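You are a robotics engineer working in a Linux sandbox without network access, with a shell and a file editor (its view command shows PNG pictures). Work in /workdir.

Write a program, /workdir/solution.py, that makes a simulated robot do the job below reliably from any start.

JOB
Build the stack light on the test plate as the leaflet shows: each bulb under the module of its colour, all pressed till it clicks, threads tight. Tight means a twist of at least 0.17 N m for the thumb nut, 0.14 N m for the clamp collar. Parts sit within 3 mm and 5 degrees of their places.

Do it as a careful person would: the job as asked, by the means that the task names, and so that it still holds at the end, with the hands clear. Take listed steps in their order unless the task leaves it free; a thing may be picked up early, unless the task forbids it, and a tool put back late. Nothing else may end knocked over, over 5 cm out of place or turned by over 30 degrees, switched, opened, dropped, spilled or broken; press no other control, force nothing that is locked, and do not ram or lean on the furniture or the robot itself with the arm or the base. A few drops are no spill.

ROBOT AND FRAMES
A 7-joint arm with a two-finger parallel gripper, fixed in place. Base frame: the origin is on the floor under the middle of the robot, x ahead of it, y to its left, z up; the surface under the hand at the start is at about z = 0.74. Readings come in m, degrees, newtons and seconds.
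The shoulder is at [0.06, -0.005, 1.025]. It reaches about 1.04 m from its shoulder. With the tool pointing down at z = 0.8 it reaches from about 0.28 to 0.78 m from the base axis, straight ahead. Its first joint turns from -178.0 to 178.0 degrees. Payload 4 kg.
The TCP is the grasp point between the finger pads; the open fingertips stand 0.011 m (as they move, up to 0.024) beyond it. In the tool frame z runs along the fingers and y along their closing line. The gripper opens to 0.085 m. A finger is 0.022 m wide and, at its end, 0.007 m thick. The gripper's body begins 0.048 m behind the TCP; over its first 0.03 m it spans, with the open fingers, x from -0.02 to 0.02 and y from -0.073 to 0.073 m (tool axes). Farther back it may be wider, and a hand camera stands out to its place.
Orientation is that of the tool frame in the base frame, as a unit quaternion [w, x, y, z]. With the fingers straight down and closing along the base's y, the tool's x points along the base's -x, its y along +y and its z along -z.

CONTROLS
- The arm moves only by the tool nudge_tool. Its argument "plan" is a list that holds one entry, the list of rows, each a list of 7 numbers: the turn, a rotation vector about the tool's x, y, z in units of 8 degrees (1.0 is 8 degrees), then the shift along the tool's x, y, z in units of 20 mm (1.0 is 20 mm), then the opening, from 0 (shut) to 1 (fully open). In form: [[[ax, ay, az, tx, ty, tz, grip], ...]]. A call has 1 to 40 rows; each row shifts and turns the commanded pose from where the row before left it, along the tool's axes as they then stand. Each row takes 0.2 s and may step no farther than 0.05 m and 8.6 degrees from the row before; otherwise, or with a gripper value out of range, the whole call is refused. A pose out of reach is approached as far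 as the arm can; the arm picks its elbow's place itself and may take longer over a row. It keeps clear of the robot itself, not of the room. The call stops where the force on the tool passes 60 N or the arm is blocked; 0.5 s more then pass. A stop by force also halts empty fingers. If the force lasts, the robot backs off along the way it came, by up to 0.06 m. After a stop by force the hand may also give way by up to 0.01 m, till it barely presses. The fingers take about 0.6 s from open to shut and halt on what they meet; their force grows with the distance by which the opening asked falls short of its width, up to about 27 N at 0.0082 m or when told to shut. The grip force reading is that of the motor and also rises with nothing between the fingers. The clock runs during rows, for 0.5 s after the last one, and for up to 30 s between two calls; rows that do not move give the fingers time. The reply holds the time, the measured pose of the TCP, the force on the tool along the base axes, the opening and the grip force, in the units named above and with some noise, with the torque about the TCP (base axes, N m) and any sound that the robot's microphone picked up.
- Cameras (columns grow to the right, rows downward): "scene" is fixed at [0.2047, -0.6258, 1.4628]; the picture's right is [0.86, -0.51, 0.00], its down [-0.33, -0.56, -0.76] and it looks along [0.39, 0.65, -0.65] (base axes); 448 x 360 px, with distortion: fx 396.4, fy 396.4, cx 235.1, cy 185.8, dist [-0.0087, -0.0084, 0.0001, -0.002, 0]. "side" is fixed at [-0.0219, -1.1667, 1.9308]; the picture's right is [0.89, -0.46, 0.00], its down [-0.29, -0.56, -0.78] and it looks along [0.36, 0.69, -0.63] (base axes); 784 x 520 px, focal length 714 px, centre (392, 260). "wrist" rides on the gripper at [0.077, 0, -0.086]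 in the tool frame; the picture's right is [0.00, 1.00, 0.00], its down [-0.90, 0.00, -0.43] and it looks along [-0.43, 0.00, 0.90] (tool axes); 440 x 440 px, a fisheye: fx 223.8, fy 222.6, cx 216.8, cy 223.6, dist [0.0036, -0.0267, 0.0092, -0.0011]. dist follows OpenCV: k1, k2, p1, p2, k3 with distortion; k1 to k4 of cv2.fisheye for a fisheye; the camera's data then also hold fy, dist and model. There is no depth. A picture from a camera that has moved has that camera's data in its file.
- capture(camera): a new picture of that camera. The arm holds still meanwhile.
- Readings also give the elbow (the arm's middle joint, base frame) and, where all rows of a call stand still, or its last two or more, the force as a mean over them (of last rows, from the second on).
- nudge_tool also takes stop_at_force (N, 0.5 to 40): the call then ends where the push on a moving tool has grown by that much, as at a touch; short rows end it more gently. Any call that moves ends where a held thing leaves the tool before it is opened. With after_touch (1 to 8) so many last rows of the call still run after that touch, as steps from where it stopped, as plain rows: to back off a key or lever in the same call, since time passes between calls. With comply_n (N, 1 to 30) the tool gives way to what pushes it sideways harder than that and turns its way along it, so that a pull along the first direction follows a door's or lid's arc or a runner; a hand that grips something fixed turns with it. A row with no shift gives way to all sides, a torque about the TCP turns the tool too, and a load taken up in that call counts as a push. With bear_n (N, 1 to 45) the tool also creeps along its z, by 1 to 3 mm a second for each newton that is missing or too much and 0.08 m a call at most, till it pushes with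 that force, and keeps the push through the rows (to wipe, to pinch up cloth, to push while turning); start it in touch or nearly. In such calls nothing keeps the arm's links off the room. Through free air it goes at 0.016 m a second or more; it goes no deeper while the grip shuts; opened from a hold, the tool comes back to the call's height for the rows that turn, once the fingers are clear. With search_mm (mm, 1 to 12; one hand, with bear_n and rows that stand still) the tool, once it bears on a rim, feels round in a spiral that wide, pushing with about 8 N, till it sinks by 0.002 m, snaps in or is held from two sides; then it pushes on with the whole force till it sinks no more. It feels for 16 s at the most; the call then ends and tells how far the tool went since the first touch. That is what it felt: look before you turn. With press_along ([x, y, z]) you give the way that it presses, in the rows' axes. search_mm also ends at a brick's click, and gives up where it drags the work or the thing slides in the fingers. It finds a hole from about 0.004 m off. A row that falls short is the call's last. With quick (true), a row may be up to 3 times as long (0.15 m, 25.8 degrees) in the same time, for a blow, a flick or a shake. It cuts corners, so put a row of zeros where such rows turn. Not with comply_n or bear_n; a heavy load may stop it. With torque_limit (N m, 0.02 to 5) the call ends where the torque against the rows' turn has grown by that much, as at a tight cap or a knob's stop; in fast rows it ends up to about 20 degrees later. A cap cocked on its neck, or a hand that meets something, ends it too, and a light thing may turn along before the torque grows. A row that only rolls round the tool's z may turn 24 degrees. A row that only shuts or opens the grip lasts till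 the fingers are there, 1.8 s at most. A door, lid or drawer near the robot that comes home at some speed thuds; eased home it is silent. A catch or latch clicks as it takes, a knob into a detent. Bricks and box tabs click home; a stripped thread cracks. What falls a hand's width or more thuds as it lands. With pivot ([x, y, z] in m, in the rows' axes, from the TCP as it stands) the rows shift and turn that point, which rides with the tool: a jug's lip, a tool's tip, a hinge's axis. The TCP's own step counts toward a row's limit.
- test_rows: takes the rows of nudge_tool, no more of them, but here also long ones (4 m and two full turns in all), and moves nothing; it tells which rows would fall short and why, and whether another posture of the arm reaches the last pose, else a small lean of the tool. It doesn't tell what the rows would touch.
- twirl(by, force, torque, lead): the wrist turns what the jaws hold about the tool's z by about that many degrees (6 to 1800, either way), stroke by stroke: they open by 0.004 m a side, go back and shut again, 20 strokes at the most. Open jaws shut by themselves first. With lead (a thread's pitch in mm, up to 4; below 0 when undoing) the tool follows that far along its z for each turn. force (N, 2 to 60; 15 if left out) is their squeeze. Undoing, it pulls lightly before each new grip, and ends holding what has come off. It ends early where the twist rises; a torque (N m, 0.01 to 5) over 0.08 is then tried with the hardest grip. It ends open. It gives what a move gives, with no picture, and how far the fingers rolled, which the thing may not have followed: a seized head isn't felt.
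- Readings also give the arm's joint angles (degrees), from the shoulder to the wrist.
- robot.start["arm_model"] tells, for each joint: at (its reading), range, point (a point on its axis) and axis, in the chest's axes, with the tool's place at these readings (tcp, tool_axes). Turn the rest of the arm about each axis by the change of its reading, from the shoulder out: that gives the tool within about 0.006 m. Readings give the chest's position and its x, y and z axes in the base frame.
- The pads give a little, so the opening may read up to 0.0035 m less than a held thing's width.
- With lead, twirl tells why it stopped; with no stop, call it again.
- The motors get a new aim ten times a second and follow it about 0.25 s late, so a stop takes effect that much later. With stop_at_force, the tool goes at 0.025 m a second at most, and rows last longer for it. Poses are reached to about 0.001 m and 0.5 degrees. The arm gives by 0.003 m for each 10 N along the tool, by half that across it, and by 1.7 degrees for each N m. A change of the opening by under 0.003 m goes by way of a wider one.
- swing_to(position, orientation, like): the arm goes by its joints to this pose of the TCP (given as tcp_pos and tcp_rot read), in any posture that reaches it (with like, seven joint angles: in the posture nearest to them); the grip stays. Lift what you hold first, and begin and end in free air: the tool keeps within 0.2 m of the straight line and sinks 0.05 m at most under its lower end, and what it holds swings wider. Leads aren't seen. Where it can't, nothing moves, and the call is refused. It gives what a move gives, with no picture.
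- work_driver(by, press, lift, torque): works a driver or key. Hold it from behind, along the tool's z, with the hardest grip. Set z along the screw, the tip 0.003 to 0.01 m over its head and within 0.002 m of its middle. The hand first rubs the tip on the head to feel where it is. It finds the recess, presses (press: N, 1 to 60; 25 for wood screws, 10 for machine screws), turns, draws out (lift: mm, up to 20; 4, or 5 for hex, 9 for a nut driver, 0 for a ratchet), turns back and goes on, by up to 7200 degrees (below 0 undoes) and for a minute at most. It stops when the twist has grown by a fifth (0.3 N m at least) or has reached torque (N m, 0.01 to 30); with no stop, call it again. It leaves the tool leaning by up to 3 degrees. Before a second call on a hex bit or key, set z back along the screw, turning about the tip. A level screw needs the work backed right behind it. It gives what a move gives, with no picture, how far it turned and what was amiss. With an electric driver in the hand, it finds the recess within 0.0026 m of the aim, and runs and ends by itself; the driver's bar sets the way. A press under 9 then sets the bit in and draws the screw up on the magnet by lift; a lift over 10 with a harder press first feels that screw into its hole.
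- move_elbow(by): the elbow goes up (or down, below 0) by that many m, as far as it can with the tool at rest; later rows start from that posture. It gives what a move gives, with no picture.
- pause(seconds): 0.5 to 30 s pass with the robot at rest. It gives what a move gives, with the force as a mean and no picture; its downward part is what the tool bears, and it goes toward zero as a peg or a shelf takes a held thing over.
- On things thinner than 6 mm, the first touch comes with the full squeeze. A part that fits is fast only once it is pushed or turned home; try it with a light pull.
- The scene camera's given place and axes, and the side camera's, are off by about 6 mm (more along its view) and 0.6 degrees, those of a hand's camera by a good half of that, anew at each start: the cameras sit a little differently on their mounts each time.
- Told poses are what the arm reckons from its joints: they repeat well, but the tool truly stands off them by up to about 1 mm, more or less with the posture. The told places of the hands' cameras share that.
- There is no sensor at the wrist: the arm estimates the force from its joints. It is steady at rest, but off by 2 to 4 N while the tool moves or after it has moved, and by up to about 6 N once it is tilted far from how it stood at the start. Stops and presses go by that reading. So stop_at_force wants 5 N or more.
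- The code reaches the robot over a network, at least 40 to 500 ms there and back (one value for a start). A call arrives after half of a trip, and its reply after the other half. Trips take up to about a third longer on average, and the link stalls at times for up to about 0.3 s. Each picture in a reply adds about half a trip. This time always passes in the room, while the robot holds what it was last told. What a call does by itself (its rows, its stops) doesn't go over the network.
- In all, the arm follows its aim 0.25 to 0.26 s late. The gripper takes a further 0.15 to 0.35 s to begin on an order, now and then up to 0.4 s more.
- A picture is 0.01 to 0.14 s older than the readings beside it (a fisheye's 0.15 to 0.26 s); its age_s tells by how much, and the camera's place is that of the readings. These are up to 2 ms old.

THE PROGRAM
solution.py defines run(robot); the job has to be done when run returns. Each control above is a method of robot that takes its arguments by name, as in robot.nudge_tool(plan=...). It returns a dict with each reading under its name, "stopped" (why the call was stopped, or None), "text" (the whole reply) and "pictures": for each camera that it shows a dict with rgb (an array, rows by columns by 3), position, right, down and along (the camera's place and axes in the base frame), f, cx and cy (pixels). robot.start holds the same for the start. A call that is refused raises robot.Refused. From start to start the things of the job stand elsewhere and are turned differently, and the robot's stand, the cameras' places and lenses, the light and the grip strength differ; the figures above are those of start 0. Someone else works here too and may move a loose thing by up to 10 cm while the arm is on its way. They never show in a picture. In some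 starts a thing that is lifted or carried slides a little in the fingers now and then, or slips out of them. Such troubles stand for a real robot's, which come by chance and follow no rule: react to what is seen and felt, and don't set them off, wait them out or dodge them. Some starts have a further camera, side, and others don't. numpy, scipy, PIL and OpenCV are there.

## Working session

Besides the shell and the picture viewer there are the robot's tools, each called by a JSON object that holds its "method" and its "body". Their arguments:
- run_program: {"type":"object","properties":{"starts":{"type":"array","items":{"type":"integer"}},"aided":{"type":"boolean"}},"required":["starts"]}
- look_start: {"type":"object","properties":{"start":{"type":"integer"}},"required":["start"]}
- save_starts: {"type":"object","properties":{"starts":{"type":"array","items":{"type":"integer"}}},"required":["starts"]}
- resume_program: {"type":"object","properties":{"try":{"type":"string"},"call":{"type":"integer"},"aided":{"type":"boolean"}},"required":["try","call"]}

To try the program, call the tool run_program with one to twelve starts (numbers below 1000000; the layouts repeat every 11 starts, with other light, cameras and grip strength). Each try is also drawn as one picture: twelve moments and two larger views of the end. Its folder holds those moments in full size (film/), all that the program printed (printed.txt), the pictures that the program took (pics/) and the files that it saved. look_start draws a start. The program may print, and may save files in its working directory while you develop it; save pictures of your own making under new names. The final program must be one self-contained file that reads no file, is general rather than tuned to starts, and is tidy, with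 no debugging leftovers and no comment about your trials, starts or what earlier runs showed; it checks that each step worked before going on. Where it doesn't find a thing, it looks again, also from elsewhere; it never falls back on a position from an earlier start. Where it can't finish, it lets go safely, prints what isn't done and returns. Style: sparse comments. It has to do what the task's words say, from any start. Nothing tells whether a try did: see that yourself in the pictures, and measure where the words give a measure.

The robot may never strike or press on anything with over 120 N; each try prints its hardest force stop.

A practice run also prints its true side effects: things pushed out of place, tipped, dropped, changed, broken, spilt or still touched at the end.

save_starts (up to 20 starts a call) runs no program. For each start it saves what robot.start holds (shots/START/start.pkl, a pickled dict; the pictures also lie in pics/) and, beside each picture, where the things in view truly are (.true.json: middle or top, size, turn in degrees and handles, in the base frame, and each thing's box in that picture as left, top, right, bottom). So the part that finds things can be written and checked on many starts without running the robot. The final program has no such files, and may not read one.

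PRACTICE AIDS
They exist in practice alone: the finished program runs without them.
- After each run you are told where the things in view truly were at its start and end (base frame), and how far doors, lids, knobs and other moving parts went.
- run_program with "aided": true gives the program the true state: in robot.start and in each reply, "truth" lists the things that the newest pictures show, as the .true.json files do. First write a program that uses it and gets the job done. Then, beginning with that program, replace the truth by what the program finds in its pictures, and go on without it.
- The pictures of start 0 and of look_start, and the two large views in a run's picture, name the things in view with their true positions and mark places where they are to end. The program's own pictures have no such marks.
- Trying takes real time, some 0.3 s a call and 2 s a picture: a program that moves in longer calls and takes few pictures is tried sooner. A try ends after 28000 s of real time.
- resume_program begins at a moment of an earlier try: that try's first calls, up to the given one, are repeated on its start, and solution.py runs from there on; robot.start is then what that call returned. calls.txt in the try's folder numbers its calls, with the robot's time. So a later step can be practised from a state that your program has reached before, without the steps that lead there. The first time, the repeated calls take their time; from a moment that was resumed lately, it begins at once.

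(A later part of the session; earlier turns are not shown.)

```bash
cd /workdir; ls; wc -l src/*.py; cat dev/build.sh; cat src/a_shapes.py src/b_view.py
```

```text
dev
pics
runs
shots
solution.py
src
start0
v
  377 src/a_shapes.py
  258 src/b_view.py
  407 src/c_world.py
  131 src/d_arm.py
  225 src/e_plan.py
  459 src/f_job.py
  101 src/z_dbg.py
 1958 total
#!/bin/bash
# build.sh [drop probability]
cd /workdir; cat src/*.py | sed "s/^DROP = 0.0/DROP = ${1:-0.0}/" > solution.py; python -m pyflakes solution.py 2>/dev/null; python -c "import solution"
"""Builds the stack light on the test plate, guided by the wrist camera."""
import copy
import heapq
import itertools
import math
from collections import namedtuple
from functools import lru_cache

import cv2
import numpy as np
from scipy.optimize import least_squares
from scipy.spatial.transform import Rotation

MM = 0.001
TABLE = 0.74
UP = np.array([0.0, 0.0, 1.0])
COLOURS = ('blue', 'green', 'amber', 'red')


# ---------------------------------------------------------------- geometry

def unit(v):
    return v / (np.linalg.norm(v, axis=-1, keepdims=True) + 1e-12)


def wrap(degrees):
    return (degrees + 180) % 360 - 180


def spin(axis, degrees):
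    return Rotation.from_rotvec(np.radians(degrees) * np.asarray(axis, float)).as_matrix()


def rot_y(degrees):
    return spin([0, 1, 0], degrees)


def rot_z(degrees):
    return spin(UP, degrees)


def heading(v):
    return math.degrees(math.atan2(v[1], v[0]))


def angle(a, b):
    return math.degrees(math.acos(np.clip(a @ b, -1, 1)))


def grid(*axes):
    return np.stack(np.meshgrid(*axes, indexing='ij'), -1).reshape(-1, len(axes))


def ring(angles):
    return np.stack([np.cos(angles), np.sin(angles), 0 * angles], -1)


def flat_disc(radius, step):
    ticks = np.arange(-int(radius / step), int(radius / step) + 1) * step
    points = grid(ticks, ticks, [0.0])
    return points[np.linalg.norm(points, axis=1) <= radius]


class Pose(namedtuple('Pose', 'p R')):
    def __call__(self, points):
        return np.asarray(points) @ self.R.T + self.p

    def __matmul__(self, other):
        return Pose(self(other.p), self.R @ other.R)

    def local(self, points):
        return (np.asarray(points) - self.p) @ self.R

    def inverse(self):
        return Pose(-self.p @ self.R, self.R.T)

    def shifted(self, by):
        return Pose(self.p + by, self.R)

    def raised(self, by):
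        return self.shifted(UP * by)

    @property
    def axis(self):
        return self.R[:, 2]


def standing(xy, height=0.0, yaw=0.0):
    return Pose(np.array([xy[0], xy[1], TABLE + height]), rot_z(yaw))


# ---------------------------------------------------------------- shapes

# How well each kind of surface agrees with each label that a pixel can get.
UNSEEN, BARE, SHADE, DARK, MID, LIGHT, BLUE, GREEN, AMBER, RED = range(10)
AGREEMENT = {
    'black': [0, -1.5, -0.5, 1.0, 0.8, -0.2, -0.7, -0.7, -0.7, -0.7],
    'grey': [0, -1.5, -0.3, 0.2, 1.0, 1.0, -0.7, -0.7, -0.7, -0.7],
    'dull': [0, -1.0, 0.5, 0.8, 0.6, 0.0, -0.7, -0.7, -0.7, -0.7],
    'pale': [0, -0.2, 0.5, -0.3, 0.6, 1.0, -0.7, -0.7, -0.7, -0.7],
    'metal': [0, -0.6, 0.5, 0.3, 1.0, 1.0, -0.7, -0.7, -0.7, -0.7],
    'mirror': [0, -0.1, 0.2, 0.0, 0.2, 0.2, -0.7, -0.7, -0.7, -0.7],
    'inside': [0, -1.0, 0.3, 0.5, 0.5, 0.2, 0.5, 0.5, 0.5, 0.5],
    'hole': [0, -0.5, 0.6, 1.5, 0.4, -0.2, -0.7, -0.7, -0.7, -0.7],
    'blue': [0, -1.5, -0.8, -0.5, -0.4, -0.2, 2.0, -1.0, -1.0, -1.0],
    'green': [0, -1.5, -0.8, -0.5, -0.4, -0.2, -1.0, 2.0, -1.0, -1.0],
    'amber': [0, -1.2, -0.6, -0.5, -0.4, -0.2, -1.0, -1.0, 2.0, -1.0],
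    'red': [0, -1.5, -0.8, -0.5, -0.4, -0.2, -1.0, -1.0, -1.0, 2.0],
}
FACES = list(AGREEMENT)
AGREE = np.array(list(AGREEMENT.values()), np.float32)


class Round:
    """A solid of revolution about z. The profile runs (r, z, surface up to there) in mm,
    from the middle of the underside outwards, up and back in."""

    def __init__(self, profile, at=(0, 0), soft=()):
        self.at = np.array([*at, 0]) * MM
        self.corners = np.array([row[:2] for row in profile], float) * MM
        self.faces = [FACES.index(row[2]) for row in profile[1:]]
        self.rims = [c for i, c in enumerate(self.corners) if c[0] > 0 and i not in soft]
        self.radius, self.top = self.corners.max(0)
        self.bottom = self.corners[:, 1].min()
        self.walls = [(a, b) for a, b in zip(self.corners, self.corners[1:]) if b[1] > a[1]]

    def inside(self, points, skin):
        q = points - self.at
        r, z = np.hypot(q[..., 0], q[..., 1]), q[..., 2]
        reach = np.interp(z, [c[1] for w in self.walls for c in w], [c[0] for w in self.walls for c in w])
        return (r < reach - skin) & (z > self.bottom + skin) & (z < self.top - skin)

    def distance(self, points):
        q = points - self.at
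        out = np.hypot(q[..., 0], q[..., 1]) - self.radius
        off = np.maximum(q[..., 2] - self.top, self.bottom - q[..., 2])
        return np.hypot(np.maximum(out, 0), np.maximum(off, 0)) + np.minimum(np.maximum(out, off), 0)

    def surface(self, step):
        for a, b, face in zip(self.corners, self.corners[1:], self.faces):
            length = np.linalg.norm(b - a)
            slope = (b - a) / length
            bands = math.ceil(length / step)
            for i in range(bands):
                r, z = a + (b - a) * (i + 0.5) / bands
                n = max(4, round(2 * math.pi * r / step))
                out = ring((np.arange(n) + i / 2) * 2 * math.pi / n)
                yield (self.at + out * r + UP * z, out * slope[1] - UP * slope[0],
                       np.full(n, 2 * math.pi * r * length / bands / n), np.full(n, face))

    def lines(self, eye):
        eye = eye - self.at
        toward, away = math.atan2(eye[1], eye[0]), math.hypot(eye[0], eye[1]) + 1e-9
        for r, z in self.rims:
            turn = toward + np.linspace(0, 2 * math.pi, 2 * round(6 + r / MM), endpoint=False)
            yield self.at + ring(turn) * r + UP * z, ring(turn + math.pi / 2)
        for a, b in self.walls:
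            cosine = (a[0] + (b[0] - a[0]) / (b[1] - a[1]) * (eye[2] - a[1])) / away
            if abs(cosine) < 0.9 and b[1] - a[1] > 5 * MM:
                along = a + (b - a) * np.linspace(0.15, 0.85, round((b[1] - a[1]) / (3 * MM)))[:, None]
                for out in ring(toward + math.acos(cosine) * np.array([1, -1])):
                    way = unit(out * (b[0] - a[0]) + UP * (b[1] - a[1]))
                    yield self.at + along[:, :1] * out + along[:, 1:] * UP, np.tile(way, (len(along), 1))

    def hull(self):
        out = ring(np.linspace(0, 2 * math.pi, 20, endpoint=False))
        return np.vstack([self.at + out * r + UP * z for r, z in self.corners if r > 0])


class Block:
    """A box standing on z = 0; sizes in mm."""

    def __init__(self, length, width, height, face):
        self.half = np.array([length, width, height]) * MM / 2
        self.middle = UP * self.half[2]
        self.face = FACES.index(face)
        self.radius, self.top = math.hypot(*self.half[:2]), height * MM

    def inside(self, points, skin):
        return (np.abs(points - self.middle) < self.half - skin).all(-1)

    def distance(self, points):
        out = np.abs(points - self.middle) - self.half
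        return np.linalg.norm(np.maximum(out, 0), axis=-1) + np.minimum(out.max(-1), 0)

    def surface(self, step):
        counts = np.ceil(2 * self.half / step).astype(int)
        ticks = [((np.arange(n) + 0.5) / n * 2 - 1) * h for n, h in zip(counts, self.half)]
        for k in range(3):
            for side in (-1, 1):
                points = grid(*[[side * self.half[k]] if j == k else ticks[j] for j in range(3)])
                area = 4 * self.half.prod() / self.half[k] / len(points)
                yield (points + self.middle, np.tile(np.eye(3)[k] * side, (len(points), 1)),
                       np.full(len(points), area), np.full(len(points), self.face))

    def lines(self, eye):
        for k in range(2):
            ticks = np.linspace(-0.92, 0.92, round(self.half[k] / (3 * MM))) * self.half[k]
            sides = [-self.half[1 - k], self.half[1 - k]]
            points = grid(*([ticks, sides] if k == 0 else [sides, ticks]), [0, self.top])
            yield points, np.tile(np.eye(3)[k], (len(points), 1))

    def hull(self):
        return grid(*[[-h, h] for h in self.half]) + self.middle


class Shape:
    """Solids, marks that are only seen, and spots with screws or holes; the origin is the middle of the underside."""

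    def __init__(self, *solids, marks=(), clutter=()):
        self.solids, self.marks, self.clutter = solids, tuple(marks), clutter
        self.radius = max(s.radius for s in solids)
        self.height = max(s.top for s in solids)
        self.round = all(isinstance(s, Round) for s in solids)
        step = np.clip(self.radius / 4, 3 * MM, 8 * MM)
        patches = [patch for s in solids for patch in s.surface(step)]
        self.points, self.normals, self.areas, self.faces = map(np.concatenate, zip(*patches))

    def distance(self, points):
        return np.min([s.distance(points) for s in self.solids], 0)

    def visible(self, points, eye):
        steps = np.geomspace(0.8 * MM, max(self.height, 2 * self.radius), 24)[:, None, None]
        probes = points + unit(eye - points) * steps
        return ~np.any([s.inside(probes, 0.15 * MM).any(0) for s in self.solids], 0)

    def shown_areas(self, eye):
        """The area (square mm) that each patch of the surface turns to the eye, and which patches are in sight."""
        facing = (unit(eye - self.points) * self.normals).sum(1)
        seen = facing > 0.05
        seen[seen] = self.visible(self.points[seen], eye)
        return self.areas * facing / MM ** 2, seen

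    def edges(self, eye):
        points, ways = map(np.vstack, zip(*[line for s in self.solids + self.marks for line in s.lines(eye)]))
        seen = self.visible(points, eye)
        return points[seen], ways[seen]

    def hides(self, points, eye):
        """Which points of another thing lie behind this one."""
        rays, size = unit(eye - points), math.hypot(self.radius, self.height / 2) + MM
        to_middle = UP * self.height / 2 - points
        along = (to_middle * rays).sum(1)
        hidden = (along > -size) & (np.linalg.norm(to_middle - rays * along[:, None], axis=1) < size)
        if hidden.any():
            steps = np.maximum(along[hidden] + np.linspace(-size, size, 40)[:, None], 2.5 * MM)
            probes = points[hidden] + rays[hidden] * steps[..., None]
            hidden[hidden] = np.any([s.inside(probes, -0.8 * MM).any(0) for s in self.solids], 0)
        return hidden


class Tent:
    """A card folded to a triangle; the origin is the middle of its front edge, and y points to its back."""
    radius, height, round = 0.37, 0.26, False

    def __init__(self):
        self.solids = [self]

    def hull(self):
        return np.array([(x, y, z) for x in (-0.212, 0.212) for y, z in ((0, 0), (0.15, self.height), (0.3, 0))])

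    def edges(self, eye):
        slope = np.array([0, 0.5, 0.866])
        front = grid(np.linspace(-0.2, 0.2, 50), [0], [0.001])
        sides = [[x, 0, 0] + slope * s for x in (-0.21, 0.21) for s in np.linspace(0.01, 0.2, 20)]
        return np.vstack([front, sides]), np.array([[1.0, 0, 0]] * len(front) + [slope] * len(sides))

    def distance(self, points):
        """Errs on the safe side, more so higher up."""
        end = np.abs(points[..., 0]) - 0.22
        slope = np.maximum((np.abs(points[..., 1] - 0.15) - 0.152) * 0.891 + points[..., 2] * 0.454, points[..., 2] - 0.27)
        return np.hypot(np.maximum(end, 0), np.maximum(slope, 0)) + np.minimum(np.maximum(end, slope), 0)


def spot(radius, height, at):
    return Round([(0, height, 'hole'), (radius, height, 'hole')], at)


def can(*lower):
    return Shape(Round([(0, 0, 'hole'), *lower, (25, 35, 'black'),
                        (21, 35, 'black'), (21, 41.7, 'black'), (5.6, 41.7, 'black'), (0, 41.7, 'hole')]))


def bulb(colour):
    return Shape(Round([(0, 0, 'metal'), (4.7, 0, 'metal'), (4.7, 9, 'mirror'), (7.4, 9, 'pale'), (7.4, 14, 'pale'),
                        (7.4, 28, colour), (5.8, 30, colour), (0, 30, colour)]))


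STUD = 54 * MM
STUD_PROFILE = [(0, 8, 'metal'), (2.5, 8, 'metal'), (2.5, 20.5, 'metal'), (0, 20.5, 'metal')]
PLATE = Shape(Block(169.5, 89.5, 8, 'metal'), *[Round(STUD_PROFILE, (x, 0)) for x in (-54, 54)],
              clutter=[spot(4, 8, at) for at in grid([-74, 74], [-35, 35])])
RACK = Shape(Block(245, 37, 13, 'pale'),
             clutter=[spot(9, 13, (x, 0)) for x in range(-98, 99, 49)] + [spot(7, 13, (x, x / 10)) for x in (-114, 114)])
LEAFLET = Tent()
SHAPES = {
    'foot': Shape(Block(136, 48, 6, 'black'),
                  Round([(0, 6, 'black'), (14, 6, 'black'), (14, 31.5, 'black'), (9.3, 31.5, 'black'), (0, 31.5, 'hole')]),
                  marks=[spot(3.6, 6, (x, 0)) for x in (-54, 54)]),
    'nut': Shape(Round([(0, 0, 'hole'), (3, 0, 'hole'), (7, 0, 'metal'), (7, 4, 'mirror'), (11.7, 4, 'metal'),
                        (11.7, 14, 'mirror'), (2.8, 14, 'metal'), (0, 14, 'hole')])),
    'pole': Shape(Round([(0, 0, 'hole'), (9, 0, 'metal'), (9, 60, 'mirror'), (7, 60, 'metal'), (7, 73, 'black'),
                         (0, 73, 'black')])),
    'collar': Shape(Round([(0, 0, 'hole'), (14.5, 0, 'hole'), (18.7, 0, 'grey'), (18.7, 15, 'dull'), (9.3, 15, 'grey'),
                           (0, 15, 'hole')])),
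    'housing': can((9, 0, 'hole'), (25, 0, 'black'), (25, 15, 'black'), (25, 21, 'pale')),
    'buzzer': Shape(Round([(0, 0, 'pale'), (21.5, 0, 'pale'), (25, 0, 'pale'), (25, 26.7, 'pale'), (21, 26.7, 'pale'),
                           (21, 31.5, 'black'), (0, 31.5, 'black')])),
    'cap': Shape(Round([(0, 0, 'grey'), (21.5, 0, 'grey'), (25, 0, 'grey'), (25, 12.5, 'dull'), (19, 15, 'grey'),
                        (10, 17, 'grey'), (0, 18, 'grey')], soft=(4, 5))),
    **{f'{c} bulb': bulb(c) for c in COLOURS},
    **{f'{c} module': can((21.5, 0, 'inside'), (25, 0, c), (25, 31, c)) for c in COLOURS},
}


# The width to grip; the heights on the part of the fingertips and of the middle of its side; its seat's height
# on the part that carries it; and how far above that seat it meets that part, and where the fit gets close.
Fit = namedtuple('Fit', 'width tip waist rise entry close')
FITS = {kind: Fit(*np.array(row) * MM) for kind, row in {
    'foot': (28, 11, 19, 8, 12.5, 12.5),
    'nut': (23.4, 4, 9, 19.5, 1, 1),
    'pole': (18, 40, 30, 6, 25.5, 25.5),
    'collar': (37.4, 3, 7.5, 20.5, 52.5, 28.5),
    'housing': (50, 14, 17, 60, 13, 13),
    'bulb': (14.8, 15, 18.5, 33, 8.7, 8.7),
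    'module': (50, 14, 17, 36.2, 27, 5.5),
    'buzzer': (50, 8, 13, 36.2, 5.5, 5.5),
    'cap': (50, 3, 6, 26.2, 5.3, 5.3),
}.items()}
Thread = namedtuple('Thread', 'length pitch turns')
THREADS = {'nut': Thread(5.5 * MM, 0.8, 6), 'collar': Thread(4 * MM, 1.0, 3)}

PAD = 0.011


def fingertip(width):
    """How far the fingertips stand beyond the TCP at an opening."""
    return math.sqrt(0.05715 ** 2 - (width / 2 - 0.0049) ** 2) - 0.0325
< truncated lines 359-363 >
...dth / 2, fingertip(width)
    pieces = [
        (PAD, [(gap, tip), (gap + 0.007, tip), (gap + 0.008, tip - 0.038), (gap, tip - 0.038)]),
        (0.012, [(gap + 0.007, tip - 0.008), (gap + 0.016, tip - 0.036), (gap + 0.007, tip - 0.04)]),
        (0.014, [(gap + 0.003, tip - 0.04), (gap + 0.018, tip - 0.035), (gap + 0.032, tip - 0.047),
                 (gap + 0.034, tip - 0.06), (gap / 2 + 0.052, -0.075), (gap / 2 + 0.046, -0.1), (0.03, -0.1)]),
        (0.02, [(gap + 0.002, tip - 0.04), (gap + 0.013, tip - 0.04), (gap + 0.014, tip - 0.048), (0.02, -0.083),
                (0.006, -0.078)]),
    ]
    return [(half, np.array(outline) * [side, 1]) for side in (-1, 1) for half, outline in pieces]


def finger_hulls(width):
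    return [np.array([(x, y, z) for x in (-half, half) for y, z in outline]) for half, outline in finger_pieces(width)]


PALM = np.vstack([grid([-0.02, 0.02], [-0.03, 0.03], [-0.048]), grid([-0.038, 0.038], [-0.04, 0.04], [-0.085])])
BODY = np.array([(0, 0, -0.09, 0.04), (0, 0, -0.12, 0.04), (0, 0, -0.15, 0.04),
                 *[(0, 0, z, 0.047) for z in np.arange(-0.18, -0.32, -0.03)],
                 *[(-0.04, y, z, 0.02) for y in (-0.01, 0.01) for z in (-0.09, -0.115)],
                 (0.079, 0, -0.098, 0.026), (0.055, 0, -0.115, 0.015), *[(0.057, y, -0.15, 0.027) for y in (-0.025, 0, 0.025)]])


@lru_cache(maxsize=None)
def hand_balls(width):
    """Balls (x, y, z, radius) that outline the hand, in the tool frame."""
    points = [(x, *spot) for half, outline in finger_pieces(width) for a, b in zip(outline, np.roll(outline, 1, 0))
              for spot in np.linspace(a, b, math.ceil(np.linalg.norm(b - a) / 0.008), endpoint=False)
              for x in (-half, 0, half)]
    return np.vstack([np.pad(np.vstack([points, PALM]), ((0, 0), (0, 1))), BODY])


def part_balls(shape, pose):
    points = np.vstack([shape.points[::3]] + [solid.hull()[::1 + shape.round] for solid in shape.solids])
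    return np.pad(pose(points), ((0, 0), (0, 1)))


# ---------------------------------------------------------------- pictures

class View:
    """One wrist picture, with the tool's pose and opening at the time."""

    def __init__(self, picture, tool, width):
        self.focal = np.array([picture['f'], picture['fy']])
        self.centre = np.array([picture['cx'], picture['cy']])
        self.lens = picture['dist']
        axes = np.array([picture['right'], picture['down'], picture['along']], float).T
        self.told = self.eye = Pose(np.array(picture['position'], float), Rotation.from_matrix(axes).as_matrix())
        self.tool, self.width = tool, width
        rgb = picture['rgb'].astype(np.float32) / 255
        self.size = rgb.shape[:2]
        self.image = cv2.GaussianBlur(rgb, (0, 0), 0.6)
        self.log = np.log(cv2.GaussianBlur(rgb, (0, 0), 0.8) + 0.02)
        self.pixels = grid(np.arange(self.size[0]), np.arange(self.size[1]))[:, ::-1].reshape(*self.size, 2)
        self.adjust(np.zeros(6))
        self.mask_hand()

    def adjust(self, mount):
        self.eye = self.told @ Pose(mount[:3], Rotation.from_rotvec(mount[3:]).as_matrix())

    def mask_hand(self):
        hand = self.cover([self.tool(h) for h in finger_hulls(self.width) + [PALM]], 2)
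        inner = np.zeros(self.size, bool)
        inner[3:-3, 3:-3] = True
        self.clear = self.shown = inner & ~hand & (np.linalg.norm(self.pixels - self.centre, axis=-1) < 1.04 * self.focal[0])

    def bend(self, t):
        k, s = self.lens, t * t
        return 1 + s * (k[0] + s * (k[1] + s * (k[2] + s * k[3])))

    def project(self, points):
        q = self.eye.local(points)
        r = np.hypot(q[..., 0], q[..., 1]) + 1e-12
        t = np.minimum(np.arctan2(r, q[..., 2]), 1.5)
        return q[..., :2] * (t * self.bend(t) / r)[..., None] * self.focal + self.centre

    def ground(self):
        """Where each pixel's ray meets the table's plane."""
        x = (self.pixels - self.centre) / self.focal
        t = r = np.linalg.norm(x, axis=-1) + 1e-12
        for _ in range(5):
            t = r / self.bend(np.minimum(t, 1.5))
        rays = np.dstack([x * (np.sin(t) / r)[..., None], np.cos(t)]) @ self.eye.R.T
        return self.eye.p + rays * ((self.eye.p[2] - TABLE) / np.maximum(-rays[..., 2:], 0.02))

    def at(self, layer, uv):
        column = np.clip(uv[..., 0] + 0.5, 0, self.size[1] - 1).astype(int)
        return layer[np.clip(uv[..., 1] + 0.5, 0, self.size[0] - 1).astype(int), column]

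    def cover(self, hulls, grow=0):
        mask = np.zeros(self.size, np.uint8)
        for hull in hulls:
            ends = hull[cv2.convexHull(self.project(hull).astype(np.float32), returnPoints=False)[:, 0]]
            blend = np.linspace(0, 1, 6, endpoint=False)[:, None]
            border = ends[:, None] * (1 - blend) + np.roll(ends, -1, 0)[:, None] * blend
            cv2.fillPoly(mask, [np.round(self.project(border.reshape(-1, 3)) * 8).astype(np.int32)], 1, shift=3)
        return cv2.dilate(mask, np.ones((2 * grow + 1,) * 2, np.uint8)) > 0

    def tint(self):
        return self.log[..., [0, 2]] - self.log[..., 1:2]

    def classify(self, table_tint):
        """Labels the pixels by hue and lightness relative to the table."""
        tint, light = self.tint() - table_tint, self.log.mean(-1)
        for _ in range(3):
            alike = self.clear & (np.linalg.norm(tint, axis=-1) < 0.06)
            if alike.any():
                tint = tint - np.median(tint[alike], 0)
        weight = alike.astype(np.float32)
        level = np.median(light[alike]) if alike.any() else np.median(light)
        light = light - level
        light -= cv2.GaussianBlur(light * weight, (0, 0), 20) / (cv2.GaussianBlur(weight, (0, 0), 20) + 0.05)
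        red, blue = tint[..., 0], tint[..., 1]
        labels = np.select([light < -0.55, light < -0.18], [DARK, MID], LIGHT).astype(np.uint8)
        tan = blue < 0.085
        labels[tan & (light > -0.75)] = SHADE
        labels[tan & (light > -0.25)] = BARE
        vivid = light > -1.5
        labels[vivid & (blue > 0.36) & (red < -0.12)] = BLUE
        labels[vivid & (red < -0.27) & (blue < 0.15)] = GREEN
        labels[vivid & (blue < -0.22) & (red > -0.1)] = AMBER
        labels[vivid & (red > 0.2) & (red > -blue)] = RED
        self.labels = labels * self.clear

    def normals(self, points, ways):
        uv = self.project(points)
        along = unit(self.project(points + ways * 1e-4) - uv)
        return uv, np.stack([-along[..., 1], along[..., 0]], -1)

    def contrast(self, uv, normal, offsets):
        """The colour step across an edge, at offsets (pixels) along its normal."""
        spots = (uv[:, None] + normal[:, None] * offsets[:, None]).astype(np.float32)
        half = normal[:, None].astype(np.float32) / 2
        ahead, behind = (cv2.remap(self.image, s[..., 0], s[..., 1], cv2.INTER_CUBIC) for s in (spots + half, spots - half))
        return np.linalg.norm(ahead - behind, axis=-1)

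    def unhidden(self, points, others):
        seen = np.ones(len(points), bool)
        for shape, pose in others:
            seen &= ~shape.hides(pose.local(points), pose.local(self.eye.p))
        return seen

    def outline(self, shape, pose, others=()):
        """The model's edge points that this picture can show among the other things, in the shape's frame."""
        points, ways = shape.edges(pose.local(self.eye.p))
        seen = self.at(self.clear, self.project(pose(points))) & self.unhidden(pose(points), others)
        return points[seen], ways[seen]

    def without_edges_of(self, things):
        """The same picture, blanked along the edges that the given things account for."""
        known = np.zeros(self.size, np.uint8)
        for shape, pose in things:
            points, ways = self.outline(shape, pose, [thing for thing in things if thing[1] is not pose])
            reach = ways * (3.5 * MM if not shape.round else 1.6 * MM)
            ends = self.project(pose(np.stack([points - reach, points + reach], 1)))
            cv2.polylines(known, list(np.round(ends * 8).astype(np.int32)), False, 1, 2, shift=3)
            known |= self.cover([pose(patch.hull()) for patch in shape.clutter], 1)
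        view = copy.copy(self)
        view.clear = self.clear & (known == 0)
        return view

    def match(self, shape, pose, reach, others=()):
        """Pairs model edge points with the picture's nearest edges."""
        points, ways = self.outline(shape, pose, others)
        if len(points) < 8:
            return None
        uv, normal = self.normals(pose(points), ways @ pose.R.T)
        offsets = np.arange(-reach - 0.25, reach + 0.26, 0.25)
        step = self.contrast(uv, normal, offsets)
        peak = (step[:, 1:-1] >= step[:, :-2]) & (step[:, 1:-1] > step[:, 2:])
        merit = peak * step[:, 1:-1] * np.exp(-(offsets[1:-1] / reach) ** 2)
        best, rows = merit.argmax(1) + 1, np.arange(len(points))
        before, top, after = step[rows, best - 1], step[rows, best], step[rows, best + 1]
        offset = offsets[best] + 0.125 * (before - after) / np.minimum(before - 2 * top + after, -1e-9)
        weight = np.clip((top - 0.02) / 0.07, 0, 1) * (merit.max(1) > 0)
        return points, uv + normal * np.clip(offset, -reach, reach)[:, None], normal, weight

    def misses(self, pose, match):
        points, found, normal, weight = match
        return ((self.project(pose(points)) - found) * normal).sum(1) * weight

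    def edge_scores(self, shape, pose, shifts, others=()):
        """How sharply the picture shows the model's edges, for each shift of the pose."""
        points, ways = self.outline(shape, pose, others)
        if len(points) < 8:
            return np.zeros(len(shifts))
        normal = self.normals(pose(points), ways @ pose.R.T)[1]
        uv = self.project(pose(points) + shifts[:, None]).reshape(-1, 2)
        normal = np.tile(normal, (len(shifts), 1))
        sharp = np.concatenate([self.contrast(uv[i:i + 30000], normal[i:i + 30000], np.zeros(1))[:, 0]
                                for i in range(0, len(uv), 30000)])
        return (np.minimum(sharp / 0.08, 1) * self.at(self.clear, uv)).reshape(len(shifts), -1).mean(1)

    def colour_scores(self, shape, pose, shifts, others=()):
        """The surface area that agrees with the labels for each shift of the pose, and the most there could be."""
        areas, seen = shape.shown_areas(pose.local(self.eye.p - shifts.mean(0)))
        seen[seen] = self.unhidden(pose(shape.points[seen]), others)
        found = self.at(self.labels, self.project(pose(shape.points[seen]) + shifts[:, None]))
        area, faces = areas[seen], shape.faces[seen]
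        return AGREE[faces, found] @ area, ((found > 0) * AGREE[faces].max(1)) @ area

    def full_score(self, shape, pose):
        """The colour score that a thing would get if nothing hid it."""
        areas, seen = shape.shown_areas(pose.local(self.eye.p))
        return AGREE[shape.faces[seen]].max(1) @ areas[seen]


SLIDE = np.eye(6)[:2]
SLIDE_AND_TURN = np.eye(6)[[0, 1, 5]]


def freedom_of(shape, pose):
    return SLIDE if shape.round and abs(pose.axis[2]) > 0.7 else SLIDE_AND_TURN


def moved(pose, twist, about=0.0):
    """Shifts a pose and turns it about the point at a height on its axis."""
    turn = Rotation.from_rotvec(twist[3:]).as_matrix()
    arm = pose.axis * about
    return Pose(pose.p + twist[:3] + arm - turn @ arm, turn @ pose.R)


def align(views, shape, pose, freedom, others=(), reaches=(3, 2, 1.5), stiffness=0.1):
    """Fits a pose to the edges; also gives the share of the model's edges that lie on the picture's."""
    scale = freedom * np.array([MM] * 3 + [MM / max(shape.radius, shape.height / 2)] * 3)
    start, x, support = pose, np.zeros(len(freedom)), 0.0
    for reach in reaches:
        matches = [(v, m) for v in views if (m := v.match(shape, pose, reach, others))]
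        if not matches:
            return pose, 0.0

        def misses(x):
            trial = moved(start, x @ scale, shape.height / 2)
            return np.concatenate([v.misses(trial, m) for v, m in matches] + [x * stiffness])

        x = least_squares(misses, x, loss='cauchy', f_scale=reach / 4, max_nfev=8).x
        pose = moved(start, x @ scale, shape.height / 2)
        weight = np.concatenate([m[3] for _, m in matches])
        support = np.mean(weight * (np.abs(misses(x)[:len(weight)]) < 0.8 * weight))
    return pose, support


def edge_scores(views, shape, pose, shifts, others=()):
    centre = shifts.mean(0)
    return np.mean([view.edge_scores(shape, pose.shifted(centre), shifts - centre, others) for view in views], 0)


def colour_shares(views, shape, pose, shifts, others=()):
    got, most = np.sum([view.colour_scores(shape, pose, shifts, others) for view in views], 0)
    return got / np.maximum(most, 0.5 * sum(view.full_score(shape, pose.shifted(shifts.mean(0))) for view in views))


def edges_met(views, shape, pose, others):
    """How many of the model's edge points lie on edges of the pictures, and what share of those in sight that is."""
    met, possible = 0.0, 1.0
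    for view in views:
        points = pose(shape.edges(pose.local(view.eye.p))[0])
        shown = view.at(view.shown, view.project(points)) & view.unhidden(points, others)
        match = view.match(shape, pose, 1.5, others)
        possible += max(len(match[0]) if match else 0, 0.85 * shown.sum(), 0.3 * len(points))
        if match:
            met += (match[3] * (np.abs(view.misses(pose, match)) < 0.8 * match[3])).sum()
    return met / len(views), met / possible


def refit(views, shape, pose, others, spread):
    """A thing's pose as close pictures show it, within about the spread of the given one, and its support."""
    shifts = flat_disc(spread, 0.0005)
    start = pose.shifted(shifts[edge_scores(views, shape, pose, shifts, others).argmax()])
    return align(views, shape, start, freedom_of(shape, pose), others, reaches=(2, 1.5))


def calibrate(views, things, mount):
    """Fits the camera's seat on the hand together with the (shape, pose) things that it saw from several sides."""
    x = np.concatenate([mount / MM, np.zeros(3 * len(things))])

    def poses(x):
        return [moved(pose, np.array([dx * MM, dy * MM, 0, 0, 0, turn / 50 * (not shape.round)]))
                for (shape, pose), (dx, dy, turn) in zip(things, x[6:].reshape(-1, 3))]

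    def misses(x):
        trial = poses(x)
        for view in views:
            view.adjust(x[:6] * MM)
        return np.concatenate([view.misses(trial[i], m) for view, i, m in matches] + [x * 0.1])

    for view in views:
        view.adjust(mount)
    for reach in (6, 4, 3, 2, 1.5):
        matches = [(view, i, m) for i, pose in enumerate(poses(x)) for view in views
                   if np.linalg.norm(pose.p - view.eye.p) < 0.4 and (m := view.match(things[i][0], pose, reach))]
        x = least_squares(misses, x, loss='cauchy', f_scale=reach / 4, max_nfev=5).x
    return x[:6] * MM, poses(x), np.median(np.abs(misses(x)))
```

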